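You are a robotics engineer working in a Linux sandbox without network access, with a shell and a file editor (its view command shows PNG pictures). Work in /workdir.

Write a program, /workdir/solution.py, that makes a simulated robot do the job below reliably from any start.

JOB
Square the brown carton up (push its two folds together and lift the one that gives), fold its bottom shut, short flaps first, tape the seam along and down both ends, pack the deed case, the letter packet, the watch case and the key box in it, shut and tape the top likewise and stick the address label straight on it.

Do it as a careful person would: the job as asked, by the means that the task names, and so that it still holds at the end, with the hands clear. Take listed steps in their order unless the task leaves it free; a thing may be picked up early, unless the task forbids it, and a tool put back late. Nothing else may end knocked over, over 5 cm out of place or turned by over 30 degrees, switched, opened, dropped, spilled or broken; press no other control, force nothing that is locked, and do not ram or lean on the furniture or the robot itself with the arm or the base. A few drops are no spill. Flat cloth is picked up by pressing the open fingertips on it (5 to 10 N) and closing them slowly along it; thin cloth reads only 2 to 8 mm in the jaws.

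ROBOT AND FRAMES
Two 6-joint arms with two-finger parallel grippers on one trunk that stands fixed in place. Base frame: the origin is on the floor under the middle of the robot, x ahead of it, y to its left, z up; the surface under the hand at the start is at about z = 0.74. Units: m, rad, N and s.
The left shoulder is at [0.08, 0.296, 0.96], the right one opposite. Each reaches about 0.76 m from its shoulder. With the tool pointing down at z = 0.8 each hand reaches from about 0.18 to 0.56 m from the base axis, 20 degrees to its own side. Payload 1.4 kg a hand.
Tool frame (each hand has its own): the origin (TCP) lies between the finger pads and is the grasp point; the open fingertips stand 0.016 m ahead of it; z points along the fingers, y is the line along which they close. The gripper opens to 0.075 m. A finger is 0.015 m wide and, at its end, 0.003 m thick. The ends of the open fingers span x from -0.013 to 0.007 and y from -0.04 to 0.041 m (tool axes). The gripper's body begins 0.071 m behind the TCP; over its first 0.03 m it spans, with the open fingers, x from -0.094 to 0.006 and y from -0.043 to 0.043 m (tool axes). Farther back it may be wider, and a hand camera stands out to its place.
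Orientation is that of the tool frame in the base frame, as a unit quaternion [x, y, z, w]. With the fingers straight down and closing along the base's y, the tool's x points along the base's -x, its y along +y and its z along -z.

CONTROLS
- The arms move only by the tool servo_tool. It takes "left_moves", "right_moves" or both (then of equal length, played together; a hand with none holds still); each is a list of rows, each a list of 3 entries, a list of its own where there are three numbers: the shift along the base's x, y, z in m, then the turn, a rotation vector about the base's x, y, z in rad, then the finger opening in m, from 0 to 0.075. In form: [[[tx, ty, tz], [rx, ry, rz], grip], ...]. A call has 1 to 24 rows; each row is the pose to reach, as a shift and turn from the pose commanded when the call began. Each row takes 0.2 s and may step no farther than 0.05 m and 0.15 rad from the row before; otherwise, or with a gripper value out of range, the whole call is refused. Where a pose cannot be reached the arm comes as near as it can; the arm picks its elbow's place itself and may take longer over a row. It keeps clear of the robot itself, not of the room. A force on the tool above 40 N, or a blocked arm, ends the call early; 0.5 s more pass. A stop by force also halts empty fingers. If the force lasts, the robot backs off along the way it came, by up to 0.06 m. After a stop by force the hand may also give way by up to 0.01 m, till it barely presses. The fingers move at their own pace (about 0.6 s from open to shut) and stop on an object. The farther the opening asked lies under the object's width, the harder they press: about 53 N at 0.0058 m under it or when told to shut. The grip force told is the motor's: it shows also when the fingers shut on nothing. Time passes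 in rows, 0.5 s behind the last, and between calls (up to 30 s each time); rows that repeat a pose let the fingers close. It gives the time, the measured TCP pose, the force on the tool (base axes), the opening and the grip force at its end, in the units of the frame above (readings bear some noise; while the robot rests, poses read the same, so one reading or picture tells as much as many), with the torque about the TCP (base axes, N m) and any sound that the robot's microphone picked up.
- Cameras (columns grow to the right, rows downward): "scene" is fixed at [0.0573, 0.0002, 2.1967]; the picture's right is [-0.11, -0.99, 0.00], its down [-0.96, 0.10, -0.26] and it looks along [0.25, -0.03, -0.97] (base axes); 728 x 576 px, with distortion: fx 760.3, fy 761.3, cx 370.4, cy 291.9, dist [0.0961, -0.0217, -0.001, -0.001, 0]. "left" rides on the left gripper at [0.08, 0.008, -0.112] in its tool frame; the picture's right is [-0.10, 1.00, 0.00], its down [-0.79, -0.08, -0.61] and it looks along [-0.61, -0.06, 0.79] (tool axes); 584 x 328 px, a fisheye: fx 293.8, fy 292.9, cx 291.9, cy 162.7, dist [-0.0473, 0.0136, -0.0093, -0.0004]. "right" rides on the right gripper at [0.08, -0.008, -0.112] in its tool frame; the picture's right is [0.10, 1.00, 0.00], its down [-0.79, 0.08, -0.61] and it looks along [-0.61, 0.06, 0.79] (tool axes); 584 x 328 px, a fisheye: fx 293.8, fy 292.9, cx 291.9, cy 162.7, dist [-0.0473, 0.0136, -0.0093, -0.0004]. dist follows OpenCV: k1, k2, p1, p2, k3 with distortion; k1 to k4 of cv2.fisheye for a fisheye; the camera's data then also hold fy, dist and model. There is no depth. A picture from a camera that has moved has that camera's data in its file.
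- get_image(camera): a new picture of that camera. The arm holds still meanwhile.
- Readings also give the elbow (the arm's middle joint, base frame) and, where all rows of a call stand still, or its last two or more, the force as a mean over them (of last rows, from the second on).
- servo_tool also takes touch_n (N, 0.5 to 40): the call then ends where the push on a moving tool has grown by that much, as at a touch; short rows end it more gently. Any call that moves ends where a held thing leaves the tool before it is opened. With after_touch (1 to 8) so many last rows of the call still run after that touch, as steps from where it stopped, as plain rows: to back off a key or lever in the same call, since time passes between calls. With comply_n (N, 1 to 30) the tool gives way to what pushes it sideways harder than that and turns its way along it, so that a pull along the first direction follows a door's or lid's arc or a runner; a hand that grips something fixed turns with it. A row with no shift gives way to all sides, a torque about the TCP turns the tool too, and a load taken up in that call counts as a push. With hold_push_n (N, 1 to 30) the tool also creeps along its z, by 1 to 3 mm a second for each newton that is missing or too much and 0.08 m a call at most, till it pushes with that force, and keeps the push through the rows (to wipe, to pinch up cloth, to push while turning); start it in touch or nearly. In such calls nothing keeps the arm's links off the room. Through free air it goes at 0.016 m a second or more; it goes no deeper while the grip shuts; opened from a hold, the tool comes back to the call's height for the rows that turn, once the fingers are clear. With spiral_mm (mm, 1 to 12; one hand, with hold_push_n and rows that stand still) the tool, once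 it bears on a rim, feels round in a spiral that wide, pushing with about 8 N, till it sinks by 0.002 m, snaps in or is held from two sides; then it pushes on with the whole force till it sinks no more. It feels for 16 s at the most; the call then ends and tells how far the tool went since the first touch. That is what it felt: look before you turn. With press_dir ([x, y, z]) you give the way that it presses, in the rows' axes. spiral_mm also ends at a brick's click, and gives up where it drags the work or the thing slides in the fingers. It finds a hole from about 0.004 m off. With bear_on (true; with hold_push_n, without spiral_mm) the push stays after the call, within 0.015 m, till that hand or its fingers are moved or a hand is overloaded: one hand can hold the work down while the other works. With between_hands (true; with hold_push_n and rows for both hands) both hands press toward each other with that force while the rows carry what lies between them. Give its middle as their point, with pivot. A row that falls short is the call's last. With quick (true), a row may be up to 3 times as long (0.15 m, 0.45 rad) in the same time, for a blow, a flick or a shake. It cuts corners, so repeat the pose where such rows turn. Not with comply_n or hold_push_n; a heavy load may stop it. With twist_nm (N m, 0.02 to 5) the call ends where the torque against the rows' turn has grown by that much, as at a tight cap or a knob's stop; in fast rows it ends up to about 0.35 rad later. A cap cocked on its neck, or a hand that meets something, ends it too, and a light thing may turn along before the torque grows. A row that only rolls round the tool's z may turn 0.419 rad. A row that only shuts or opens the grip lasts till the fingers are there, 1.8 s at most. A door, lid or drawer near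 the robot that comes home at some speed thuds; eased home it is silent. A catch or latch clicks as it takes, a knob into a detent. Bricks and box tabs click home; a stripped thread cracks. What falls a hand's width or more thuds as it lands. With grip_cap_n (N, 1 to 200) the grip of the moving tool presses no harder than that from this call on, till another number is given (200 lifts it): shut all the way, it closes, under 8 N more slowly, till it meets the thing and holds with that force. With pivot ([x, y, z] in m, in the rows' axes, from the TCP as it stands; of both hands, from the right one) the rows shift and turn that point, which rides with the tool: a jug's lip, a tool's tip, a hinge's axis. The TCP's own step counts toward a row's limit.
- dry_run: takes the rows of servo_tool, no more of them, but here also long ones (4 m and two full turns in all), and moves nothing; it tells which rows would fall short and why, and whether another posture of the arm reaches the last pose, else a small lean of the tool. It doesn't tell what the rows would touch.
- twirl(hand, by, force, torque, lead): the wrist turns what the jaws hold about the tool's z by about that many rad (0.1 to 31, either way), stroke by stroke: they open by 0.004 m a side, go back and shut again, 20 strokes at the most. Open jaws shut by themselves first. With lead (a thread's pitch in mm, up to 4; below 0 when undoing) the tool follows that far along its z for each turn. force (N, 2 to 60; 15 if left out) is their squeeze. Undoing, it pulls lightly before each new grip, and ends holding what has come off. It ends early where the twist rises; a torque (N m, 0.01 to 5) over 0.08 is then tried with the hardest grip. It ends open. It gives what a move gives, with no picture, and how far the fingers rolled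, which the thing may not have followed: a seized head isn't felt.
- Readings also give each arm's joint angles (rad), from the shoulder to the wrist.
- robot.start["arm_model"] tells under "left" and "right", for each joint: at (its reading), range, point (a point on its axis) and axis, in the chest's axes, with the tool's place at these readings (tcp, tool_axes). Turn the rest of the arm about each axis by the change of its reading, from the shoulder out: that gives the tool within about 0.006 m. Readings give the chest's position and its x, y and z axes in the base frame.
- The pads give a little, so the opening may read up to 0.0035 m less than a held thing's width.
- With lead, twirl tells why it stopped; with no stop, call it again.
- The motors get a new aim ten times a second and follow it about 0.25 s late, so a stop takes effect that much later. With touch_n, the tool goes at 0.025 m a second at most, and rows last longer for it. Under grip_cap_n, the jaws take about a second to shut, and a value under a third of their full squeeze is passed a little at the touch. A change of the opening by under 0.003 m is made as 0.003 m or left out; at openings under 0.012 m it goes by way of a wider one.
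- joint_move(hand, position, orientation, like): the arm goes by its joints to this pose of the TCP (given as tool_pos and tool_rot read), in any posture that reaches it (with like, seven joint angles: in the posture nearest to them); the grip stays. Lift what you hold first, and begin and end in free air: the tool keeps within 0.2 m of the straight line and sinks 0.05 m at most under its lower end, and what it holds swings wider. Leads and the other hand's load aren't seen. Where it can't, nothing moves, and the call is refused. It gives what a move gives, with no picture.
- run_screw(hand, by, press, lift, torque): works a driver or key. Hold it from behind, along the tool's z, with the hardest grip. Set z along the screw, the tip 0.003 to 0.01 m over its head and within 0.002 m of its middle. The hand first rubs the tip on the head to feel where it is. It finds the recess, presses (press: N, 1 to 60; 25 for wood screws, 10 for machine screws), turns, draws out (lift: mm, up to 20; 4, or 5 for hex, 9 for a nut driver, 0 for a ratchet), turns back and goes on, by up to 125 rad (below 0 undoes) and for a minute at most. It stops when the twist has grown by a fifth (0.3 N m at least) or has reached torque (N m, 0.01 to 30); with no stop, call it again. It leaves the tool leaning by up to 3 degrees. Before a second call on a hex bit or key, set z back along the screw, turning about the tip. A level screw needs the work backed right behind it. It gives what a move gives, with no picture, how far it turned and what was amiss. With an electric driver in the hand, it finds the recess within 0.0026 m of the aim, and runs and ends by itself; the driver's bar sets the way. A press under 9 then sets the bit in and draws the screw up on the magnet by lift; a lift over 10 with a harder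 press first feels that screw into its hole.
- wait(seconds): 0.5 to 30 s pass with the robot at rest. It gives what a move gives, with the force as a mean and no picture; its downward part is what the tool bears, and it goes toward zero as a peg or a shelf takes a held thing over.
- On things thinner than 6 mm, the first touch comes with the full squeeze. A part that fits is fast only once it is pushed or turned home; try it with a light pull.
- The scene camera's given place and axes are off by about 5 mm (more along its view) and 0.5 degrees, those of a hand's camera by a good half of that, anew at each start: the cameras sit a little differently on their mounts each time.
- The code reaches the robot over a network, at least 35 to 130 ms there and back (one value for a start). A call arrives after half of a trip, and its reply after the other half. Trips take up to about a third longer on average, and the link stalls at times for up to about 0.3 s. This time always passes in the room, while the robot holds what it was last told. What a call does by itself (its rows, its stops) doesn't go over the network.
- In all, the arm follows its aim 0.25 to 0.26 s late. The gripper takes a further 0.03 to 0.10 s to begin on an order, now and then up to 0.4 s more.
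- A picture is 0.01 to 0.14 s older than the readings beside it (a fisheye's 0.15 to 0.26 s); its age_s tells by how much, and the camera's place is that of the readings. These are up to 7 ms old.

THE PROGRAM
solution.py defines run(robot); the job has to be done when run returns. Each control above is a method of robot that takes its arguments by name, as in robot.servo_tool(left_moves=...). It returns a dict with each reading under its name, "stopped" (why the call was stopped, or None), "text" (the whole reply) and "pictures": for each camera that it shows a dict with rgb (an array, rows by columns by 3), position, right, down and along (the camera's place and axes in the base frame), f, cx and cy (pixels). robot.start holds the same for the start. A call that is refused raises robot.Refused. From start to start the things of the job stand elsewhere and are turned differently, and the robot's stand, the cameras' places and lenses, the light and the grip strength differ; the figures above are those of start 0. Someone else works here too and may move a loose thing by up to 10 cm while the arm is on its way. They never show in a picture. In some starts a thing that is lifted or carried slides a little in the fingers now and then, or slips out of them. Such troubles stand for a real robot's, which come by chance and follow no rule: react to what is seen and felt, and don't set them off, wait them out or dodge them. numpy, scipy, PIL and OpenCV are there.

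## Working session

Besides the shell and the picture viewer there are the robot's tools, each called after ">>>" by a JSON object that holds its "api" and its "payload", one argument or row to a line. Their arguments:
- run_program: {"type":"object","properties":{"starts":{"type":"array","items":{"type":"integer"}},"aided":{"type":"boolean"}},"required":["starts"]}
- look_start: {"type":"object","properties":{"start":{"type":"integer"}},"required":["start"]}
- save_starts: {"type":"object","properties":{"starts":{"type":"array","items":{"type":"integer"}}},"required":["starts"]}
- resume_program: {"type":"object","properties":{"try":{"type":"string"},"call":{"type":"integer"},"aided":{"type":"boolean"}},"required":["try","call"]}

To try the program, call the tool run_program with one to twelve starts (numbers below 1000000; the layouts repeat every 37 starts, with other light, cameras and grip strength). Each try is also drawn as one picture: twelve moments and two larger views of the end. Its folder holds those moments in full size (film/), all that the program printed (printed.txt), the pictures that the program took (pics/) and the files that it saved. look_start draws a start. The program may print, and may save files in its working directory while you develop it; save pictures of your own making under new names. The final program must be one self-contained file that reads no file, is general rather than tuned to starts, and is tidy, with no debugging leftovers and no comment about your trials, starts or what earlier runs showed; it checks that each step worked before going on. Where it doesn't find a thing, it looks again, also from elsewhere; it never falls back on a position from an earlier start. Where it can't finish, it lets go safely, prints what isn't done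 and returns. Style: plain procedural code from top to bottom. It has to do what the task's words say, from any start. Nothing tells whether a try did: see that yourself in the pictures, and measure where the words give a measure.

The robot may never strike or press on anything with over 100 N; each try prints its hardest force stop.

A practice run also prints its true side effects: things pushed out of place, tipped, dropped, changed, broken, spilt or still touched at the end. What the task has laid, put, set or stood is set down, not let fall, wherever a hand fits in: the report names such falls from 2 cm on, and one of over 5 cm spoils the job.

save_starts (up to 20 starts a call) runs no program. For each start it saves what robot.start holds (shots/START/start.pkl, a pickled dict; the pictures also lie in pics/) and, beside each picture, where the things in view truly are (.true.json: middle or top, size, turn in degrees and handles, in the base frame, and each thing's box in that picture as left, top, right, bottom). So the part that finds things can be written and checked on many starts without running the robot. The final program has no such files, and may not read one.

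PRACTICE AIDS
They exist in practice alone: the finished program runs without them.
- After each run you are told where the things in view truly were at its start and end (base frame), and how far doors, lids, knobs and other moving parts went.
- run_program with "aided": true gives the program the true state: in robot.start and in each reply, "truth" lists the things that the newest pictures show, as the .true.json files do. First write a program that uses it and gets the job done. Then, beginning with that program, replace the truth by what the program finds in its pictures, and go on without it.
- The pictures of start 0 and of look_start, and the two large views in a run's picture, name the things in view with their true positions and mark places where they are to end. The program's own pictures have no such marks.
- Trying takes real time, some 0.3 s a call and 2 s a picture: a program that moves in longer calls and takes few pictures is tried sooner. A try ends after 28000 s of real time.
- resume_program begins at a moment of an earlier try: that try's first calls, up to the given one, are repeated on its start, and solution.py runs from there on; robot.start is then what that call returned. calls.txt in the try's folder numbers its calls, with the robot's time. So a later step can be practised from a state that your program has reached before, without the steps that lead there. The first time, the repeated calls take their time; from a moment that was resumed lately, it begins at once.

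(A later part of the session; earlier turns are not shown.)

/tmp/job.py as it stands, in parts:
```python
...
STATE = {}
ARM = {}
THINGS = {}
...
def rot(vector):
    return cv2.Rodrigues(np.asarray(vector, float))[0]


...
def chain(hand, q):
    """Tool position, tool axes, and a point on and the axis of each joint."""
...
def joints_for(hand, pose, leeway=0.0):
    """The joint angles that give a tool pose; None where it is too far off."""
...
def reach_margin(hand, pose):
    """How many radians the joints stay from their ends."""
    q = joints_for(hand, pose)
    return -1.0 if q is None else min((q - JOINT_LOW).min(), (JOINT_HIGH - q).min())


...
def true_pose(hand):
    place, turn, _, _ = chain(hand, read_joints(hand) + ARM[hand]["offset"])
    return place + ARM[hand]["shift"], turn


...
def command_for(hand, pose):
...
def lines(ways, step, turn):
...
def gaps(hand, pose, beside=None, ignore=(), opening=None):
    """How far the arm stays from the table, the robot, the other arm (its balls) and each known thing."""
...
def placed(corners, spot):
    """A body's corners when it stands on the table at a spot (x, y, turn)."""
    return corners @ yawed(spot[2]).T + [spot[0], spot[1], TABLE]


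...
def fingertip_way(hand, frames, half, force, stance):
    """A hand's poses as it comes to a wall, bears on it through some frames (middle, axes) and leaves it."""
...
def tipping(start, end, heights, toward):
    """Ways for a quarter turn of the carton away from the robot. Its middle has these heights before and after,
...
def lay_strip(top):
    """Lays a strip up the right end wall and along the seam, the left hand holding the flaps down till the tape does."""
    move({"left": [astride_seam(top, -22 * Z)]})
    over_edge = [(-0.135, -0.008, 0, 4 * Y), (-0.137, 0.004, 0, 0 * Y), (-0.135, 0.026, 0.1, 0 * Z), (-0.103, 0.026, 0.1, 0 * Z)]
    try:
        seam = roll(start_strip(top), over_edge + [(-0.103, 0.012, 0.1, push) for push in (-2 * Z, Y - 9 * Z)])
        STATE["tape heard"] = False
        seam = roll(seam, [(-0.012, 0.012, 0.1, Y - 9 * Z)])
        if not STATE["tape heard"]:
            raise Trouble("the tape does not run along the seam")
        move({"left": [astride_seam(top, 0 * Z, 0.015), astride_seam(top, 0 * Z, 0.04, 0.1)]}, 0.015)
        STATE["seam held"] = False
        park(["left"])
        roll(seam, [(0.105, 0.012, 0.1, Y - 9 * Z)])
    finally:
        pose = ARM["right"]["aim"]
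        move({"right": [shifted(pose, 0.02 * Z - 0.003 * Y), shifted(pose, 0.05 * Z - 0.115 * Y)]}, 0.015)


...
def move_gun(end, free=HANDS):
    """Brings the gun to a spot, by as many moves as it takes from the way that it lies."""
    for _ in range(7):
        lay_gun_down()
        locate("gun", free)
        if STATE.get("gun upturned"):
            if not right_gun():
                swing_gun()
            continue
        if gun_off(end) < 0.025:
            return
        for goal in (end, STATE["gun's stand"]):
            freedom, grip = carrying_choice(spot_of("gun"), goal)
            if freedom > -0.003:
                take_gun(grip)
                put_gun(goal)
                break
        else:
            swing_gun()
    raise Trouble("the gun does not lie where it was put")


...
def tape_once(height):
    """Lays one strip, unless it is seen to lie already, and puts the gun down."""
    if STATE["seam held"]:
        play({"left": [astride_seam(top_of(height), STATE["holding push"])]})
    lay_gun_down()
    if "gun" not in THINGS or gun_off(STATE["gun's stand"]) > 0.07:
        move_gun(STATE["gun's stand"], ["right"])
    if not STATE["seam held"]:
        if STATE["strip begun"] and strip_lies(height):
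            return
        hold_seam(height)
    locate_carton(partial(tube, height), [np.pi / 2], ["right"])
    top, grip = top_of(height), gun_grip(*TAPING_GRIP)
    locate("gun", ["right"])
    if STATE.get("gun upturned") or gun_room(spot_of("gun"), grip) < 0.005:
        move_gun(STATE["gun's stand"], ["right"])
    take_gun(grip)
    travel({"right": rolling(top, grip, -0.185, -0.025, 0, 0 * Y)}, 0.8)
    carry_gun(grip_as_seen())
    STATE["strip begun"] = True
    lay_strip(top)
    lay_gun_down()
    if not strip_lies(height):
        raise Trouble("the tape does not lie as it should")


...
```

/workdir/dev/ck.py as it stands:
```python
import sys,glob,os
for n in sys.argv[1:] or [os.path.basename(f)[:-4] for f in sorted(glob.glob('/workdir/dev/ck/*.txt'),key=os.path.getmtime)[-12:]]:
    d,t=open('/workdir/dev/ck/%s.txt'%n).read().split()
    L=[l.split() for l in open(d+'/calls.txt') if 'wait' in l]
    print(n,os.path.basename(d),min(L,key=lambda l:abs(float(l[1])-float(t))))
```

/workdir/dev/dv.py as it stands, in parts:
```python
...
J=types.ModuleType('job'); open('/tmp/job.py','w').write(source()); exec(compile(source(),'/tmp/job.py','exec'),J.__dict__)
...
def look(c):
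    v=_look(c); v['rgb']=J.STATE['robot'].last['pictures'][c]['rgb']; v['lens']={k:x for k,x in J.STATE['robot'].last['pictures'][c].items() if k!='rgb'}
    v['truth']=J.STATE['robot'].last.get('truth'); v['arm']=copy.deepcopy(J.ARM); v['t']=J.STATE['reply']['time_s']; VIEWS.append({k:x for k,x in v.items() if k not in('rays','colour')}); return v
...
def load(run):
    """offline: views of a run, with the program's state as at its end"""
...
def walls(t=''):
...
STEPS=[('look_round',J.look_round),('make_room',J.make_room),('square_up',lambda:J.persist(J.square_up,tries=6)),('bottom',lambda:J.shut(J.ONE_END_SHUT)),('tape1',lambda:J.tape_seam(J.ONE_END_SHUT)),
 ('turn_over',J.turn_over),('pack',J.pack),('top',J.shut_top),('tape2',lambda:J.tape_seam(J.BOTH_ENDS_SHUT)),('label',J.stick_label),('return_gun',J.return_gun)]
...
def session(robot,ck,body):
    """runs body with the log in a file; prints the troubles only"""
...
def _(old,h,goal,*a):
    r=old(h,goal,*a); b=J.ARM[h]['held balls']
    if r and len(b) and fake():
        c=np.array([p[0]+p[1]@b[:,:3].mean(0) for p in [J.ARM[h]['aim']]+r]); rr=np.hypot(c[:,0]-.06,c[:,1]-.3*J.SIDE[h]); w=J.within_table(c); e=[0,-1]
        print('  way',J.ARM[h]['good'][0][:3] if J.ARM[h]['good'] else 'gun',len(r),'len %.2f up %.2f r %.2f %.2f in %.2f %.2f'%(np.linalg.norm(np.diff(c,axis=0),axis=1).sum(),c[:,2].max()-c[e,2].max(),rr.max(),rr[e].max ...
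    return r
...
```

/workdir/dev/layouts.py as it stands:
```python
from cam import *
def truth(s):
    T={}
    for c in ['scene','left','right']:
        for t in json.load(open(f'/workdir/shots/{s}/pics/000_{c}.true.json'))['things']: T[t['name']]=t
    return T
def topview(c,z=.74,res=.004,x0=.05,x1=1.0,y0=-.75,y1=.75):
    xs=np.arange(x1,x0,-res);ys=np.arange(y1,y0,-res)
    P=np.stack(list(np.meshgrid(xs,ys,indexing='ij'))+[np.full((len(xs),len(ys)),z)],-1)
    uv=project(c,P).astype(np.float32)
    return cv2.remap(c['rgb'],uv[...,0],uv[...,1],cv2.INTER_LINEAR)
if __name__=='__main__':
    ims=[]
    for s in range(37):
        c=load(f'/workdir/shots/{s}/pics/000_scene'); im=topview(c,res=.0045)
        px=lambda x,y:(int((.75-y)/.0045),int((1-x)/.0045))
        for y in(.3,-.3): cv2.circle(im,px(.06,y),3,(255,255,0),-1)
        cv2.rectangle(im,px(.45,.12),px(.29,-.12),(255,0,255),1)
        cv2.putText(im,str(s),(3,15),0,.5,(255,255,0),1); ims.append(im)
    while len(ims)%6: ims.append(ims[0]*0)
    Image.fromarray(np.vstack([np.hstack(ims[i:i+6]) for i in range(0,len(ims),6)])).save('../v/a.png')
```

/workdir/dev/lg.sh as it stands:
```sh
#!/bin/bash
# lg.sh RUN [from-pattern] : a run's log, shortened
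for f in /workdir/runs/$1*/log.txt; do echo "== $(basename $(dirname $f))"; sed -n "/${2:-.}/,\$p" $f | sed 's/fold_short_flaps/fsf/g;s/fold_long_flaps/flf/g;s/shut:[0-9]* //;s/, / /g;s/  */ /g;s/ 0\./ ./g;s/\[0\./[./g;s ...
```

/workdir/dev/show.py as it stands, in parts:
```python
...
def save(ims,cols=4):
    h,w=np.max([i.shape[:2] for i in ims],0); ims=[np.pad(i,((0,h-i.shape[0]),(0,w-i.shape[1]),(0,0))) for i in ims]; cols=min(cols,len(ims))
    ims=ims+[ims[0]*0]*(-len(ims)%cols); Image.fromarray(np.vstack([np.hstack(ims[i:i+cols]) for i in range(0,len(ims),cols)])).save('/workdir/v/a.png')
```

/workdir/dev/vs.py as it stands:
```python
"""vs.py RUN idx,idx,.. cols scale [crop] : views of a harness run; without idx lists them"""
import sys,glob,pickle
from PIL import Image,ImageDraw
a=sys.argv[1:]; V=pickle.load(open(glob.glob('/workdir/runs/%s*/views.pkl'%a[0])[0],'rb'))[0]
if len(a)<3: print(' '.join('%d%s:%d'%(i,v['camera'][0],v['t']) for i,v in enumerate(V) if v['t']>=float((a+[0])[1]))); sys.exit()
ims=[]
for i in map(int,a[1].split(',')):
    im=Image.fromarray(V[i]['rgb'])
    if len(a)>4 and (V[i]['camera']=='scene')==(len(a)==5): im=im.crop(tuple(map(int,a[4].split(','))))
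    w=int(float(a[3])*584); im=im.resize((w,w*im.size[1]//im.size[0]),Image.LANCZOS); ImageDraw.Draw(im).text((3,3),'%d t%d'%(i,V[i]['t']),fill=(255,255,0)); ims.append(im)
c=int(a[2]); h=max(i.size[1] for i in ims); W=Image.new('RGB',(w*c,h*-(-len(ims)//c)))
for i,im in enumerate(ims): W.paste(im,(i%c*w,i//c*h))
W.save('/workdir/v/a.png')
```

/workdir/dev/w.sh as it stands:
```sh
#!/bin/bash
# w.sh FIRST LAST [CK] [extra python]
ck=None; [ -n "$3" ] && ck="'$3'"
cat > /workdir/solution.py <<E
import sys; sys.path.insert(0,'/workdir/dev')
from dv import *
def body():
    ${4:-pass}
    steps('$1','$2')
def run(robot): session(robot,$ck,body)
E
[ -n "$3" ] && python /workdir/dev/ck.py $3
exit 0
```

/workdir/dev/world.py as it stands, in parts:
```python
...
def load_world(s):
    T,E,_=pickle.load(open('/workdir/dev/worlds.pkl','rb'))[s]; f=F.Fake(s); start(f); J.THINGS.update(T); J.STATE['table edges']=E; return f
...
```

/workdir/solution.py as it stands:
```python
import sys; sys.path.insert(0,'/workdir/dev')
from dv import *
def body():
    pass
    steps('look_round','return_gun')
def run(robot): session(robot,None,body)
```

```bash
cd /workdir && dev/lg.sh 139_start124 'share right tape 1' 190 | sed -n 1,34p | grep -v "carton t[45][6789]"; python dev/vs.py 139_start129 440 | cut -c1-160; python dev/vs.py 139_start124 520 | cut -c1-160
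```

```text
== 139_start124
 share right tape 1.00
 share scene tape 1.00
 carton t507 90 [.454 .002 2.357] .68 [ .762 .65 8.724 200. ] true ([.462 -.001 .916] 46.0) lb 90 rb 99 fb 90 bb 90 bt 7
 carton t515 90 [.456 .002 2.34 ] .75 [ .862 .71 9.436 200. ] true ([.462 -.001 .916] 46.0) lb 90 rb 99 fb 90 bb 90 lt 1
 carton t524 90 [.418 .003 3.141] .70 [ .714 .768 9.047 200. ] true ([.418 -.001 .916] 91.0) lb 90 rb 99 fb 90 bb 90 lt 1
 carton t524 90 [.417 .003 3.124] .71 [ .879 .67 9.654 200. ] true ([.418 -.001 .916] 91.0) lb 90 rb 99 fb 90 bb 90 lt 1
 carton t528 90 [.41 .003 3.136] .74 [ .839 .563 8.329 200. ] true ([.418 -.001 .916] 91.0) lb 90 rb 99 fb 90 bb 90 lt 1
 carton t531 90 [.417 .004 3.124] .72 [ .623 .576 7.724 10.741] true ([.42 -.001 .916] 91.0) lb 90 rb 99 fb 90 bb 90 lt 1
 find gun scene None err False
 find gun scene [ .328 -.473 .592] .74 err None
 find gun right [ .326 -.48 .59 ] .76 err (array([-9. 4.]) 3)
 STOP t550 row 5 (right hand): the held thing left the tool 4 tape_once:1659 travel:383 send:229 l [ 8. -9. 16.] F[-1.0 .3 2.0]<-[-1.2 2.5 16.0] r* [18. 65. 51.] F[-.3 .4 -.5]<-[.7 .4 -3.5]
 !! t550 tape_once a thing has slipped out of the right hand tape_once:1659 travel:383 send:240
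 find gun scene None err False
 find gun scene None err False
 find gun right None err False
 find gun right None err False
 find gun right None err False
 find gun right None err False
 find gun right None err False
 !! t576 tape_once the gun is not to be found tape_once:1648 move_gun:1607 locate:924
 find gun scene None err False
 find gun scene None err False
 find gun right None err False
 find gun right None err False
 find gun right None err False
 find gun right None err False
 find gun right None err False
 !! t601 tape_once the gun is not to be found tape_once:1648 move_gun:1607 locate:924
57s:442 58s:452 59r:455 60s:455 61s:459 62s:468 63s:472 64l:476 65r:480 66s:480 67s:483 68s:486 69l:491 70r:495 71s:495 72s:498 73s:501 74l:506 75r:510 76s:510 
63s:523 64s:523 65s:527 66s:531 67s:531 68s:534 69r:539 70s:554 71s:556 72r:560 73r:563 74r:566 75r:572 76r:575 77s:578 78s:581 79r:585 80r:588 81r:591 82r:597 
```

```bash
cd /workdir && python dev/vs.py 139_start124 68,71 2 .9 200,60,728,460; cp v/a.png v/b.png; python dev/vs.py 139_start129 58,61,63 3 .6 220,150,520,400; python - <<'E'
from PIL import Image
a,b=Image.open('/workdir/v/b.png'),Image.open('/workdir/v/a.png')
W=Image.new('RGB',(max(a.size[0],b.size[0]),a.size[1]+b.size[1])); W.paste(a,(0,0)); W.paste(b,(0,a.size[1])); W.save('/workdir/v/a.png')
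import pickle
V=pickle.load(open('/workdir/runs/139_start124/views.pkl','rb'))[0]
for i in range(69,77): print(i,[ {k:t[k] for k in t if k in('centre','yaw','tilt')} for t in V[i]['truth'] if 'gun' in t['name']])
E
```

```text
69 [{'centre': [0.335, -0.484, 0.769], 'yaw': 31.0, 'tilt': 0}]
70 []
71 []
72 [{'centre': [0.449, -0.465, 0.795], 'yaw': 101.0, 'tilt': 90}]
73 [{'centre': [0.449, -0.465, 0.795], 'yaw': 101.0, 'tilt': 90}]
74 []
75 []
76 []
```

View /workdir/v/a.png

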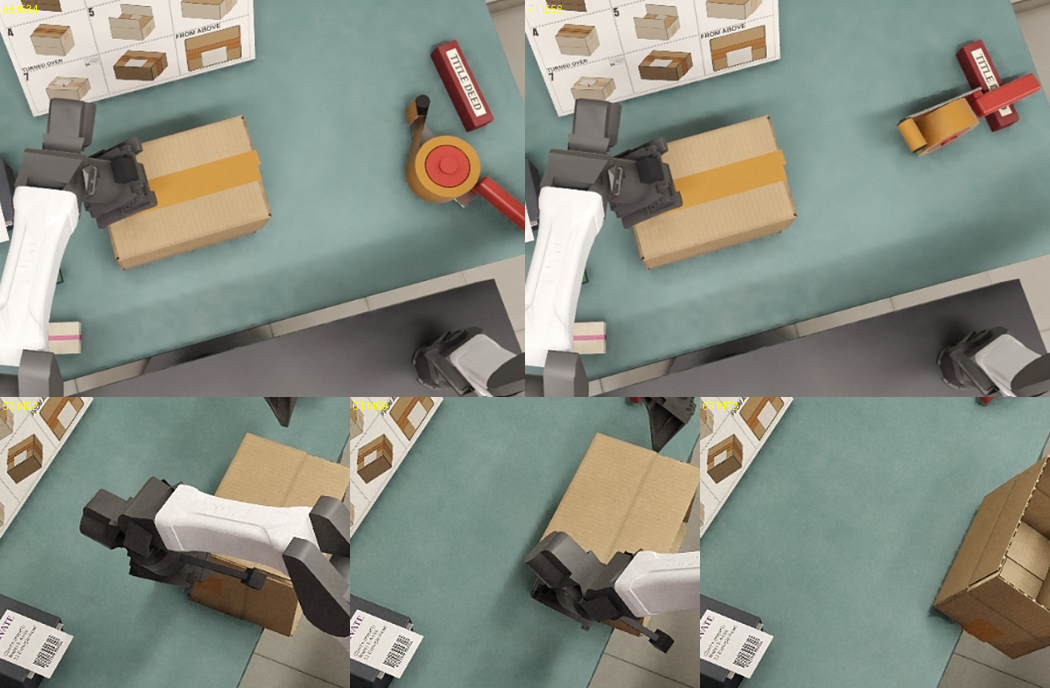

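```bash
cd /workdir && awk '$2>456 && $2<470' runs/139_start129/calls.txt | tr '\n' ';'; sed -n 218,228p dev/dv.py | cut -c1-240; cat dev/tr_tip.py | cut -c1-200; python - <<'E'
import pickle
a=pickle.load(open('/workdir/dev/ck/139_129_tape1.pkl','rb')); print(a[0]['table edges'],a[0]['work spot'],a[0]['turning x'],a[2]['poster']['spot'])
E
```

```text
262 456.6 s servo_tool;263 459.4 s servo_tool;264 459.5 s get_image;265 464.0 s servo_tool;266 468.4 s servo_tool;267 468.5 s get_image;quiet('take_good',lambda h,n,g:n); quiet('take_gun',lambda g:'gun'); quiet('take_label',lambda g:'feeder')

TRACE=[]
@wrapper('play')
def _(old,paths,*a,**k):
    try: return old(paths,*a,**k)
    finally:
        if TRACE and not fake():
            w=where().split()[-2:]
            for c in TRACE[1:]: J.look(c)
            walls('   > '+' '.join(w)+' '+' '.join('%s%s w%.3f'%(h[0],((J.true_pose(h)[0]-J.ARM[h]['aim'][0])*1000).round().astype(int),_op(h)) for h in paths))
from dv import *
@wrapper('move')
def _(old,ways,*a,**k):
    if sys._getframe(2).f_code.co_name!='carry_carton': return old(ways,*a,**k)
    for i in range(len(ways[L])):
        old({h:w[i:i+1] for h,w in ways.items()},*a,**k)
        if i<2 or i>len(ways[L])-3: continue
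        J.look('scene'); r=J.STATE['reply']; T={t['name']:t for t in J.STATE['robot'].last.get('truth')}; c=T.get('brown carton') or {}
        tips=[J.true_pose(h) for h in (L,R)]; t=[p+A@J.TIP for p,A in tips]; aim=[J.ARM[h]['aim'] for h in (L,R)]
        print(i,*['%s e%s F%s'%((p*1000).round().astype(int),((p-a[0]-a[1]@J.TIP)*1000).round().astype(int),np.round(r[h+'_force']).astype(int)) for h,p,a in zip((L,R),t,aim)],'|',c.get('centre'),c.ge
[[ 0.33518181 -0.64383448]
 [ 1.03756338  0.65127832]] [0.42518181 0.         0.        ] 0.455 [ 0.81562033 -0.0136064  -0.00085544]
```

```bash
cd /workdir && cat > solution.py <<'E'
import sys; sys.path.insert(0,'/workdir/dev')
from dv import *
def body():
    for h in (L,R):
        p,A=J.true_pose(h); print(h,p+A@J.TIP)
    walls('mid'); J.look('right'); J.look('left')
def run(robot): session(robot,'139_129_tape1',body)
E
```

```text
(no output)
```

>>> {"api": "resume_program", "payload": {
  "try": "139_start129",
  "call": 265,
  "aided": true
}}

```text
start 129: the program ran to its end; ended at 464 s after 4 calls; force stops 0; side effects: cp carton front top is still touched; picture: runs/140_start129/film.png
truly, at the start (base frame, m): brown carton middle [0.525, 0.09, 0.742], turned -90.0 degrees; deed case middle [0.543, -0.485, 0.758], turned -86.0 degrees; brown carton inside top [0.48, 0.09, 0.823], turned -90.0 degrees; letter packet middle [0.491, 0.433, 0.752], turned 66.0 degrees; watch case middle [0.616, 0.445, 0.756], turned -100.0 degrees; key box middle [0.392, 0.331, 0.753], turned -172.0 degrees; address label middle [0.64, 0.33, 0.815], turned -90.0 degrees; red tape gun middle [0.554, -0.298, 0.769], turned 5.0 degrees; brown carton right bottom flap middle [0.438, -0.11, 0.745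], turned to -0.0 degrees (shut 90.0, open 0.0); brown carton back bottom flap middle [0.434, -0.07, 0.751], turned to 0.0 degrees (shut 90.0, open 0.0)
truly, at the end (base frame, m): brown carton middle [0.221, -0.005, 0.736], turned 90.0 degrees; deed case middle [0.543, -0.485, 0.758], turned -86.0 degrees; brown carton inside top [0.314, -0.005, 0.737], turned 90.0 degrees; letter packet middle [0.491, 0.433, 0.752], turned 66.0 degrees; watch case middle [0.616, 0.445, 0.756], turned -100.0 degrees; key box middle [0.392, 0.331, 0.753], turned -172.0 degrees; address label middle [0.64, 0.33, 0.815], turned -90.0 degrees; brown carton back top flap middle [0.319, 0.0, 0.895], turned to -0.1 degrees (shut 90.0, open 0.0); brown carton left top flap middle [0.25, -0.125, 0.852], turned to -0.9 degrees (shut 90.0, open 0.0); brown carton right top flap middle [0.25, 0.119, 0.852], turned to 0.1 degrees (shut 90.0, open 0.0); brown carton back wall middle [0.364, 0.0, 0.816], turned to 91.9 degrees (shut 90.0, open 0.0); brown carton left wall middle [0.292, -0.125, 0.776], turned to 88.1 degrees (shut 90.0, open 0.0); brown carton right wall middle [0.292, 0.119, 0.776], turned to 88.1 degrees (shut 90.0, open 0.0); brown carton right bottom flap middle [0.314, 0.079, 0.739], turned to 95.9 degrees (shut 90.0, open 0.0); brown carton left bottom flap middle [0.314, -0.084, 0.734], turned to 90.0 degrees (shut 90.0, open 0.0); brown carton back bottom flap middle [0.353, 0.0, 0.752], turned to 90.3 degrees (shut 90.0, open 0.0)
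truly, parts that move: brown carton right bottom flap turns from 90 (shut) to 0 (open) degrees: -0 at the start, -0.2 to 172 on the way, 95.9 at the end; brown carton back bottom flap turns from 90 (shut) to 0 (open) degrees: 0 at the start, -2.9 to 90.3 on the way, 90.3 at the end; brown carton left bottom flap turns from 90 (shut) to 0 (open) degrees: 0 at the start, -11.2 to 98 on the way, 90 at the end; brown carton front bottom flap turns from 90 (shut) to 0 (open) degrees: 0 at the start, -1.5 to 90.3 on the way, 90.3 at the end; brown carton left wall turns from 90 (shut) to 0 (open) degrees: 2 at the start, 2 to 92.3 on the way, 88.1 at the end; brown carton left top flap turns from 90 (shut) to 0 (open) degrees: 0 at the start, -1 to 0 on the way, -0.9 at the end; brown carton front top flap turns from 90 (shut) to 0 (open) degrees: 0 at the start, -1.6 to 3.1 on the way, 0.9 at the end; brown carton back wall turns from 90 (shut) to 0 (open) degrees: 178 at the start, 87.7 to 178 on the way, 91.9 at the end
# END t464
```

```bash
cd /workdir && dev/lg.sh 140 . 200; python dev/vs.py 140 0,1,2 3 .7 200,150,560,450; python - <<'E'
import sys; sys.path.insert(0,'/workdir/dev')
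from dv import *
load('140')
W=J.tipping(np.array([.418,-.004,.005]),np.array([.425,0,0]),(.083,.0526),.033)
for h in (L,R):
    J.ARM[h]['aim']=W[h][0][0]
P=J.lines({h:W[h][0] for h in W},.01,.07)[L]
print(len(P)); print(*['%d%s'%(i,(p[0]+p[1]@J.TIP).round(3)) for i,p in enumerate(P) if i%3==0])
E
```

```text
== 140_start129
left [.396 .122 .882]
right [ .395 -.128 .882]
mid t464 [-.8 3.7 -.9] [-.6 -4.3 -.1] a [88.1] l[.334 -.124 .799] r[.332 .12 .798] lb 90 rb 96 bb 90
# END t464
38
0[0.384 0.152 0.863] 3[0.384 0.143 0.839] 6[0.384 0.129 0.823] 9[0.384 0.122 0.823] 12[0.384 0.122 0.848] 15[0.387 0.123 0.867] 18[0.395 0.124 0.882] 21[0.406 0.125 0.881] 24[0.418 0.126 0.863] 27[0.425 0.126 0.842] 30[0.425 0.126 0.826] 33[0.425 0.144 0.834] 36[0.425 0.153 0.858]
```

View /workdir/v/a.png

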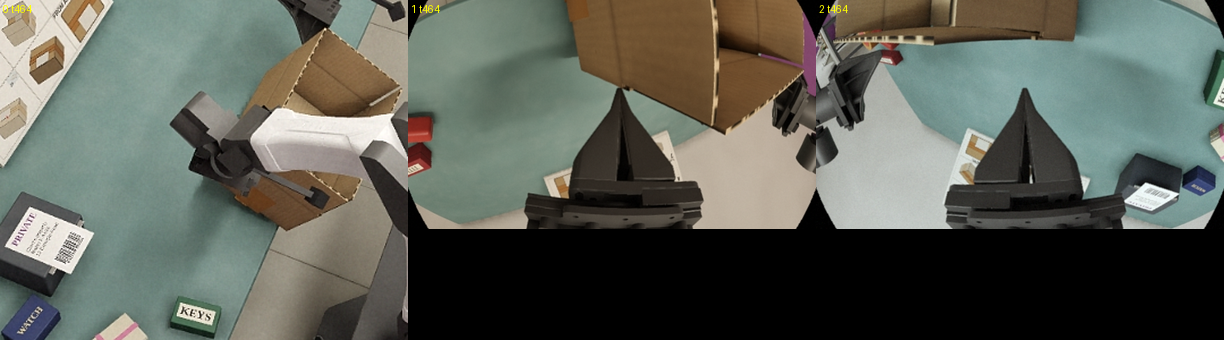

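```bash
cd /workdir && dev/w.sh turn_over turn_over 139_129_tape1 "import tr_tip"
```

```text
139_129_tape1 139_start129 ['249', '436.9', 's', 'wait']
```

>>> {"api": "resume_program", "payload": {
  "try": "139_start129",
  "call": 249,
  "aided": true
}}

```text
start 129: the program ran to its end; ended at 522 s after 115 calls; force stops 0; side effects: none; picture: runs/141_start129/film.png
truly, at the start (base frame, m): brown carton middle [0.525, 0.09, 0.742], turned -90.0 degrees; deed case middle [0.543, -0.485, 0.758], turned -86.0 degrees; brown carton inside top [0.48, 0.09, 0.823], turned -90.0 degrees; letter packet middle [0.491, 0.433, 0.752], turned 66.0 degrees; watch case middle [0.616, 0.445, 0.756], turned -100.0 degrees; key box middle [0.392, 0.331, 0.753], turned -172.0 degrees; address label middle [0.64, 0.33, 0.815], turned -90.0 degrees; red tape gun middle [0.554, -0.298, 0.769], turned 5.0 degrees; brown carton right bottom flap middle [0.438, -0.11, 0.745], turned to -0.0 degrees (shut 90.0, open 0.0); brown carton back bottom flap middle [0.434, -0.07, 0.751], turned to 0.0 degrees (shut 90.0, open 0.0)
truly, at the end (base frame, m): brown carton middle [0.328, 0.002, 0.792], turned 88.0 degrees; deed case middle [0.543, -0.485, 0.758], turned -86.0 degrees; brown carton inside top [0.409, -0.001, 0.748], turned 88.0 degrees; letter packet middle [0.491, 0.433, 0.752], turned 66.0 degrees; watch case middle [0.616, 0.445, 0.756], turned -100.0 degrees; key box middle [0.392, 0.331, 0.753], turned -172.0 degrees; address label middle [0.64, 0.33, 0.815], turned -90.0 degrees; brown carton right top flap middle [0.413, 0.123, 0.88], turned to 0.4 degrees (shut 90.0, open 0.0); brown carton left wall middle [0.406, -0.12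, 0.792], turned to 88.1 degrees (shut 90.0, open 0.0); brown carton right wall middle [0.413, 0.124, 0.792], turned to 88.1 degrees (shut 90.0, open 0.0); brown carton left top flap middle [0.406, -0.12, 0.88], turned to -0.7 degrees (shut 90.0, open 0.0); brown carton left bottom flap middle [0.406, -0.079, 0.746], turned to 89.9 degrees (shut 90.0, open 0.0); brown carton right bottom flap middle [0.413, 0.083, 0.75], turned to 95.6 degrees (shut 90.0, open 0.0); brown carton back top flap middle [0.491, 0.002, 0.884], turned to -0.0 degrees (shut 90.0, open 0.0); brown carton front top flap middle [0.328, 0.002, 0.884], turned to 0.8 degrees (shut 90.0, open 0.0); brown carton back wall middle [0.491, 0.002, 0.792], turned to 91.9 degrees (shut 90.0, open 0.0)
truly, parts that move: brown carton right bottom flap turns from 90 (shut) to 0 (open) degrees: -0 at the start, -0.2 to 172 on the way, 95.6 at the end; brown carton back bottom flap turns from 90 (shut) to 0 (open) degrees: 0 at the start, -2.9 to 90.3 on the way, 90.2 at the end; brown carton left bottom flap turns from 90 (shut) to 0 (open) degrees: 0 at the start, -11.2 to 98 on the way, 89.9 at the end; brown carton front bottom flap turns from 90 (shut) to 0 (open) degrees: 0 at the start, -1.5 to 90.3 on the way, 90.2 at the end; brown carton left wall turns from 90 (shut) to 0 (open) degrees: 2 at the start, 2 to 92.3 on the way, 88.1 at the end; brown carton left top flap turns from 90 (shut) to 0 (open) degrees: 0 at the start, -1 to 0 on the way, -0.7 at the end; brown carton front top flap turns from 90 (shut) to 0 (open) degrees: 0 at the start, -1.6 to 3.1 on the way, 0.8 at the end; brown carton back wall turns from 90 (shut) to 0 (open) degrees: 178 at the start, 87.7 to 178 on the way, 91.9 at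 the end
  !! t490 tip_once the carton did not tip over tip_once:1211
# END t522
```

```bash
cd /workdir && dev/lg.sh 141 . 230 | sed -n 2,48p | cut -c1-170; tail -c 250 dev/tr_tip.py; sed -n 30,84p dev/src/d_things.py;  sed -n 90,158p dev/src/d_things.py
```

```text
# turn_over t437
 carton t437 90 [.426 .001 3.167] .97 [ .638 1.141 7.341 200. ] true ([.425 .001 .916] 92.0) lb 90 rb 99 fb 90 bb 90
 carton t437 90 [.426 .001 3.158] .95 [ .543 1.17 8.222 200. ] true ([.425 .001 .916] 92.0) lb 90 rb 99 fb 90 bb 90
 carton t443 90 [.426 . 3.163] .94 [ .472 .79 5.221 200. ] true ([.425 .001 .916] 92.0) lb 90 rb 99 fb 90 bb 90
2 [373 126 871] e[-1 0 0] F[0 0 0] [ 377 -127 871] e[-1 -1 0] F[-1 -1 0] | [.507 .003 .871] 92.0 90
3 [373 125 871] e[-1 -1 0] F[0 4 0] [ 377 -125 871] e[-1 1 0] F[ 1 -3 0] | [.507 .002 .872] 92.0 90
4 [374 124 872] e[ 0 -1 1] F[0 6 0] [ 377 -124 872] e[-1 2 1] F[ 0 -5 0] | [.507 .003 .871] 92.0 90
5 [375 125 896] e[ 1 -1 0] F[-1 4 -1] [ 378 -125 895] e[ 0 2 -1] F[ 0 -4 -1] | [.507 .002 .87] 92.0 80
6 [377 125 927] e[1 0 1] F[-2 5 -1] [ 379 -125 927] e[0 1 1] F[ 0 -6 0] | [.493 .002 .855] 91.0 61
7 [382 125 945] e[ 1 -1 0] F[-1 4 -1] [ 383 -125 945] e[-1 1 0] F[ 0 -5 -1] | None None None
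8 [390 125 952] e[ 1 -1 1] F[-1 5 0] [ 391 -126 951] e[ 0 0 -1] F[-1 -5 -1] | None None None
9 [401 125 946] e[ 1 -1 0] F[-1 5 -1] [ 401 -126 946] e[0 0 0] F[-2 -4 0] | None None None
10 [413 125 928] e[ 1 -1 1] F[-1 4 -1] [ 412 -125 927] e[-1 1 0] F[-1 -5 -1] | None None None
11 [425 125 898] e[ 0 -1 0] F[-1 4 0] [ 424 -126 898] e[-1 0 0] F[-1 -5 -1] | None None None
12 [424 125 877] e[-1 -1 4] F[0 5 3] [ 424 -125 876] e[-1 1 3] F[ 0 -5 2] | None None None
13 [424 126 874] e[-1 0 1] F[2 0 0] [ 425 -127 873] e[ 0 -1 0] F[-1 0 0] | None None None
 carton t462 90 [ .418 -.005 .005] .65 [ 1.013 1.044 14.561 200. ] true ([.462 .0 .823] 91.0) lb 90 rb 97 fb 90 bb 90
 share right tape 1.00
 carton t465 90 [ .418 -.005 .012] .60 [ .904 1.01 12.58 200. ] true ([.462 .0 .823] 91.0) lb 90 rb 97 fb 90 bb 90
 carton t469 90 [ .418 .002 -.002] .94 [ .598 1.037 8.234 200. ] true ([.462 .0 .823] 91.0) lb 90 rb 97 fb 90 bb 90
2 [382 122 823] e[-1 1 0] F[-1 2 0] [ 385 -131 823] e[-1 0 0] F[0 0 1] | None None None
3 [383 119 823] e[ 0 -2 0] F[1 4 1] [ 385 -131 823] e[-1 0 0] F[ 0 -2 -1] | None None None
4 [383 119 823] e[ 0 -2 0] F[-1 4 0] [ 385 -130 823] e[-1 1 0] F[ 1 -4 0] | None None None
5 [382 119 847] e[-1 -2 -1] F[ 0 4 -1] [ 384 -129 848] e[-2 2 0] F[ 1 -5 0] | None None None
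6 [385 121 867] e[-1 -1 0] F[0 4 0] [ 388 -128 869] e[0 2 1] F[-1 -5 0] | None None None
7 [390 122 880] e[ 0 -1 1] F[-1 5 -1] [ 393 -128 880] e[0 2 0] F[-1 -5 -1] | None None None
8 [397 123 885] e[ 0 -1 1] F[-1 4 0] [ 399 -127 885] e[0 1 1] F[-1 -5 1] | None None None
9 [407 125 881] e[1 0 0] F[-1 5 0] [ 405 -126 881] e[-2 2 1] F[-2 -4 1] | None None None
10 [416 124 869] e[ 0 -1 0] F[-3 5 -1] [ 414 -126 869] e[-2 1 0] F[-2 -5 0] | [.446 .007 .75] 90.0 4
11 [425 126 851] e[-1 0 1] F[-2 5 0] [ 422 -124 852] e[-3 2 2] F[-1 -5 0] | [.454 .001 .742] 90.0 0
12 [424 125 828] e[-1 -1 2] F[1 6 2] [ 423 -124 829] e[-2 2 3] F[-1 -4 2] | [.454 .001 .742] 90.0 0
13 [424 127 826] e[-1 1 0] F[0 0 0] [ 424 -128 826] e[-1 -2 0] F[-1 0 1] | [.454 .001 .742] 90.0 0
 carton t487 90 [ .42 -.004 -.01 ] .58 [ .707 1.013 11.598 200. ] true ([.499 .001 .823] 90.0) lb 90 rb 97 fb 90 bb 90
 share right tape .00
 !! t490 tip_once the carton did not tip over tip_once:1211
 carton t496 90 [ .455 -.002 .016] .76 [ 1.171 1.156 13.688 200. ] true ([.499 .001 .823] 90.0) lb 90 rb 97 bb 90
 carton t499 90 [ .456 .004 -.016] .82 [ .618 .996 7.955 200. ] true ([.499 .001 .823] 90.0) lb 90 rb 97 fb 90 bb 90
2 [419 124 824] e[-1 1 1] F[0 0 0] [ 422 -129 823] e[-1 -1 0] F[0 0 0] | None None None
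3 [419 122 824] e[ 0 -1 1] F[0 2 0] [ 421 -127 823] e[-2 1 0] F[ 0 -2 1] | None None None
4 [419 122 824] e[-1 -2 1] F[-2 5 -1] [ 422 -127 823] e[-1 1 0] F[ 0 -4 1] | None None None
5 [419 122 847] e[ 0 -1 -1] F[-1 3 0] [ 422 -127 847] e[-1 1 -1] F[ 0 -4 -1] | None None None
6 [417 123 868] e[ 0 -2 1] F[1 4 0] [ 420 -126 867] e[ 0 1 -1] F[ 0 -4 0] | [.419 .004 .767] 89.0 22
7 [415 124 881] e[ 0 -1 2] F[-2 4 0] [ 417 -126 880] e[0 1 1] F[-1 -3 -1] | [.314 .005 .824] 86.0 87
8 [416 123 885] e[ 1 -2 1] F[-1 4 -1] [ 417 -126 884] e[-1 1 0] F[-1 -4 0] | [.324 .001 .824] 88.0 83
9 [418 124 882] e[ 1 -2 1] F[-1 4 0] [ 419 -126 880] e[0 1 0] F[ 1 -4 -1] | [.323 .001 .827] 88.0 88
10 [421 124 870] e[ 0 -2 1] F[-1 4 0] [ 422 -125 868] e[ 0 1 -1] F[-1 -3 -2] | [.324 .001 .818] 89.0 89
11 [426 124 850] e[ 1 -2 0] F[ 0 5 -1] [ 426 -125 850] e[ 1 1 -1] F[-1 -5 0] | [.327 .002 .803] 88.0 91
h]['aim'] for h in (L,R)]
        print(i,*['%s e%s F%s'%((p*1000).round().astype(int),((p-a[0]-a[1]@J.TIP)*1000).round().astype(int),np.round(r[h+'_force']).astype(int)) for h,p,a in zip((L,R),t,aim)],'|',c.get('centre'),c.get('yaw'),c.get('tilt'))
    return box_corners(np.array(size) / 2) + [0, 0, size[2] / 2]


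LABEL = np.array([0.114, 0.076])
ROLL = np.array([(0.033 + 0.055 * np.cos(a), 0.007 + 0.055 * np.sin(a), z) for a in np.arange(20) * np.pi / 10 for z in (0.008, 0.057)])
HANDLE = standing([0.128, 0.022, 0.03]) + [-0.088, -0.017, 0.014]


def box_round(body, spot):
    return placed((body.max(0) + body.min(0)) / 2, spot), yawed(spot[2]), np.ptp(body, axis=0) / 2


def note(name, spot, *bodies):
    """Remembers where a thing stands, and the boxes round its bodies that the arms keep off."""
    THINGS[name] = {"spot": np.array(spot, float), "body": bodies[0], "boxes": [box_round(body, spot) for body in bodies]}


def spot_of(name):
    return THINGS[name]["spot"].copy()


def rectangle_round(points):
    """Middle, direction of the long side, length and width of the least rectangle round points."""
    (x, y), (a, b), degrees = cv2.minAreaRect((points[:, :2] * 1000).astype(np.float32))
    return np.array([x / 1000, y / 1000, wrap(np.radians(degrees + (a < b) * 90), np.pi)]), max(a, b) / 1000, min(a, b) / 1000


def flat_outline(view):
    patches = blobs(view, grown(mask_of(view, "card"), -1), TABLE + 0.01, join=4)
    if not patches or patches[0][0] < 0.01:
        return None, np.zeros((0, 3))
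    return patches[0][1], outline(view, grown(patches[0][2], 1), level=0.2)


def find_lying_carton(view):
    """Notes the carton that is not yet squared, and tells by what angle its end walls have risen."""
    points, rays = flat_outline(view)
    if len(rays) < 80:
        raise Trouble("the carton is not to be found")
    (x, y, turn), _, _ = rectangle_round(points)
    starts = [[*(yawed(t) @ [0, 0.08, 0] + [x, y, 0])[:2], t] for t in (wrap(turn + np.pi / 2, np.pi), 0.0)]
    fits = {angle: fit_on_table([(view, rays)], [lying(angle)], starts) for angle in (0.035, 0.2, 0.35, 0.5, 0.65)}
    angle = max(fits, key=lambda angle: fits[angle][1] + 0.1 * (angle < 0.1))
    if fits[angle][1] < 0.45:
        raise Trouble("the carton is not to be made out")
    note("carton", fits[angle][0], lying(angle))
    return angle


def tube(height, angle=np.pi / 2):
    """The corners of the upright carton whose end walls stand at an angle to its long walls."""
    return standing([0.166, 0.246, height]) @ [[np.sin(angle), -np.cos(angle), 0], Y, Z]


def near(view, rays, point, radius):

def find_carton(body, cameras=("scene",), views=(), angles=()):
    """Fits the squared carton to new pictures and notes it. With angles, body is a function of the
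    walls' angle, and the one that fits is returned."""
    spot, shape = THINGS["carton"]["spot"], body if angles else lambda angle: body
    middle = placed(shape(np.pi / 2).mean(0), spot)
    outlines, starts = [], [spot]
    for view in [*views, *map(look, cameras)]:
        card = grown(grown(mask_of(view, "card"), -2), 2) & near(view, view["rays"], middle, 0.29)
        rays = outline(view, card, level=0.2)
        if len(rays) > 30:
            outlines.append((view, rays))
            if view["camera"] == "scene":
                starts.append(spot + (np.median(on_level(view, view["rays"][card], middle[2]), axis=0) - middle))
    if not outlines:
        return None
    poses = [camera_pose(view) for view, _ in outlines]
    fits = [fit_outlines(outlines, lambda n: [(pose, placed(shape(n[3]), n)) for pose in poses], [*start, angle],
                         [0.02, 0.02, 0.2, 0.2]) for start in starts for angle in angles or [np.pi / 2]]
    shares = [(abs(np.concatenate(fit[1])) < 2).mean() for fit in fits]
    numbers, _, doubt = fits[np.round(shares, 1).argmax()]
    STATE["fit"] = max(shares), doubt, [len(rays) for _, rays in outlines]
    if max(shares) < 0.5 or (doubt[:3] > [0.003, 0.003, 0.03]).any():
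        return None
    note("carton", numbers[:3], shape(numbers[3]))
    return numbers[3]


def locate_carton(body, angles=(), free=HANDS):
    """Finds the squared carton; if need be with the free hands out of the way, or through their cameras."""
    found = find_carton(body, angles=angles)
    if found is None:
        park(free)
        found = find_carton(body, angles=angles)
    if found is None:
        middle = placed(0.08 * Z, THINGS["carton"]["spot"])
        views = [look_from(hand, [(x, 0.3 * SIDE[hand], 1.1) for x in (0.3, 0.25, 0.35)], middle) for hand in free]
        found = find_carton(body, views=[view for view in views if view], angles=angles)
    if found is None:
        raise Trouble("the carton is not to be seen as it should stand")
    return found


def expect_carton():
    """Makes sure that the carton has not been moved while the hands came to it."""
    before = THINGS["carton"]
    find_carton(before["body"])
    if apart(spot_of("carton"), before["spot"]) > 0.018:
        raise Trouble("the carton has been moved")
    THINGS["carton"] = before


def top_of(height):
    """The middle and the axes of the upright carton at a height."""
    spot = THINGS["carton"]["spot"]
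    return placed(height * Z, spot), yawed(wrap(spot[2], np.pi))


def good_outline(view, name):
    """The outline of one of the goods in a view, with a first guess at its spot; None if it does not show."""
    size, colour = GOODS[name]
    own = mask_of(view, colour)
    for _, points, patch in blobs(view, own & grown(grown(own, -1), 3), TABLE + size[2], join=3 if view["camera"] == "scene" else 6):
        spot, length, width = rectangle_round(points)
        if 0.55 * size[0] < length < size[0] + 0.07 and 0.6 * size[2] < width < size[1] + 0.06:
            if colour == "pink":
                patch = ~grown(mask_of(view, "table"), 2) & near(view, view["rays"], points.mean(0), 0.065)
            return (view, outline(view, grown(patch, 1), level=0.1 if colour == "pink" else 0.14)), spot
    return None
```

```bash
cd /workdir && cat > /tmp/t.py <<'E'
import sys; sys.path.insert(0,'/workdir/dev')
from dv import *
import glob
for f in sorted(glob.glob('/workdir/dev/ck/13[4579]_1*_tape1.pkl')):
    a,b,c,t=pickle.load(open(f,'rb')); J.ARM.update(b); o=[]
    W=J.tipping(a['work spot'],a['work spot'],(.083,.0526),.033)
    for h in (L,R):
        p=W[h][0][5]; q=J.joints_for(h,p); o+=[np.arccos(-J.chain(h,q-b[h]['offset'])[1][2,2]),np.arccos(-J.command_for(h,p)[1][2,2])]
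    print(f[-17:-10],np.round(o,2),end=' | ')
print()
J.STATE.update(a); J.THINGS.update(c)
for x in (.385,.43):
  for tilt,turn in ((.45,.5),(.25,.3),(.25,.5),(.15,.3),(.15,.2)):
    o=[]
    for heights,toward in (((.131,.083),.05),((.083,.0526),.033)):
        def at(share, above=0.0):
            angle=share*np.pi/2; up = heights[0] * np.cos(angle) + (heights[1] + toward) * np.sin(angle) + above
            return J.placed(np.array([-toward * np.cos(angle), 0, up]), [x,0,0]), J.rot(turn * share * J.Y)
        fr=[at(0)] + [at(share, 0.025) for share in np.linspace(0, 1, 7)] + [at(1)]
        w=J.fingertip_way(R,fr,.123,5.5,(.5,tilt)); o+=[min(J.reach_margin(R,p) for p in w),min(J.gaps(R,p,opening=0)[1] for p in w)]
    print(x,tilt,turn,np.round(o,3))
E
python /tmp/t.py
```

```text
134_111 [0.61 0.67 0.68 0.73] | 134_113 [0.64 0.69 0.68 0.73] | 134_114 [0.72 0.77 0.68 0.74] | 135_112 [0.66 0.72 0.68 0.74] | 135_115 [0.69 0.74 0.63 0.68] | 135_116 [0.69 0.74 0.69 0.75] | 135_117 [0.69 0.75 0.64 0.7 ] | 137_118 [0.69 0.74 0.66 0.72] | 137_120 [0.69 0.74 0.63 0.69] | 137_121 [0.6  0.65 0.64 0.7 ] | 137_122 [0.68 0.74 0.63 0.68] | 137_123 [0.65 0.7  0.59 0.65] | 139_119 [0.68 0.73 0.63 0.68] | 139_125 [0.67 0.72 0.64 0.69] | 139_127 [0.63 0.69 0.69 0.75] | 139_129 [0.64 0.7  0.66 0.71] | 139_130 [0.66 0.72 0.71 0.76] | 
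0.385 0.45 0.5 [0.462 0.027 0.58  0.013]
0.385 0.25 0.3 [0.462 0.057 0.633 0.037]
0.385 0.25 0.5 [0.214 0.057 0.376 0.037]
0.385 0.15 0.3 [0.338 0.072 0.504 0.051]
0.385 0.15 0.2 [0.462 0.072 0.633 0.051]
0.43 0.45 0.5 [0.36  0.058 0.526 0.058]
0.43 0.25 0.3 [0.36  0.071 0.526 0.068]
0.43 0.25 0.5 [0.064 0.061 0.23  0.059]
0.43 0.15 0.3 [0.215 0.066 0.38  0.064]
0.43 0.15 0.2 [0.36  0.071 0.526 0.068]
```

```bash
cd /workdir && grep -h "slipped out\|has slid\|askew" runs/1[1-4]*/log.txt /dev/null -H | sed 's/runs\///;s/\/log.txt: *!!//;s/a thing has slipped out of the//;s/:[0-9]*//g;s/_start/_/' | cut -c1-110 | grep -v FAILED | awk '{k=$1; sub(/^[0-9]*_/,"",k); key=k" "$2; if(!s[key]++) print}' | head -40
```

```text
115_62 t402 tape_once  right hand tape_once take_gun send
124_89 t192 move_gun  right hand move_gun take_gun send
130_62 t308 tape_once  right hand tape_once put_gun travel send
130_66 t400 tape_once  right hand tape_once travel send
134_111 t445 tape_once  right hand tape_once lay_gun_down put_gun travel send
135_112 t278 tape_once  right hand tape_once take_gun send
139_124 t112 move_gun  right hand move_gun take_gun send
139_124 t434 tape_once  right hand tape_once lay_gun_down put_gun travel send
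139_124 t550 tape_once  right hand tape_once travel send
139_125 t118 <lambda>  right hand put_aside put_on_table travel send
139_125 t327 tape_once  right hand tape_once take_gun send
139_125 t667 pack_one  left hand pack_one take_good send
139_125 t700 pack_one  left hand pack_one take_good send
139_130 t588 pack_one  left hand pack_one take_good send
```

```bash
cd /workdir && cat > dev/gunpath.py <<'E'
import sys; sys.path.insert(0,'/workdir/dev')
from world import *
import dv,io,contextlib
import matplotlib; matplotlib.use('Agg'); import matplotlib.pyplot as plt
T=[]
_p=J.play
def play(paths,*a,**k):
    if J.ARM['right']['weight'] and 'right' in paths:
        for p in paths['right']:
            B=J.ARM['right']['held balls']; C=p[0]+B[:,:3]@p[1].T
            T.append([*(p[0]+p[1]@J.ARM['right']['weight'][0][0]),*C[-1],(C[:,2]-B[:,3]).min()-.74])
    return _p(paths,*a,**k)
J.play=play
S=eval(sys.argv[1]); f,A=plt.subplots(2,len(S),figsize=(2.4*len(S),5))
for i,s in enumerate(S):
    J.STATE.clear(); load_world(s)
    with contextlib.redirect_stdout(io.StringIO()):
        for name,step in dv.STEPS[1:4]: step()
        T.clear(); J.STATE.update({"seam held": True, "strip begun": False}); J.tape_once(J.ONE_END_SHUT)
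    t=np.array(T); A[0,i].plot(-t[:,1],t[:,0],'b',-t[:,4],t[:,3],'r'); A[0,i].axis([-.1,.7,.1,.8]); A[0,i].set_title('%d %.1f'%(s,J.STATE["gun's stand"][2])); A[0,i].axhline(J.STATE['table edges'][0,0],c='k'); A[0,i].axvline(-J.STATE['table edges'][0,1],c='k'); A[1,i].plot(t[:,6]); A[1,i].set_ylim(0,.3)
plt.tight_layout(); plt.savefig('/workdir/v/a.png',dpi=80)
E
python dev/gunpath.py '[0,13,25,29,3,10]'
```

```text
Traceback (most recent call last):
  File "/workdir/dev/gunpath.py", line 4, in <module>
    import matplotlib; matplotlib.use('Agg'); import matplotlib.pyplot as plt
    ^^^^^^^^^^^^^^^^^
ModuleNotFoundError: No module named 'matplotlib'
```

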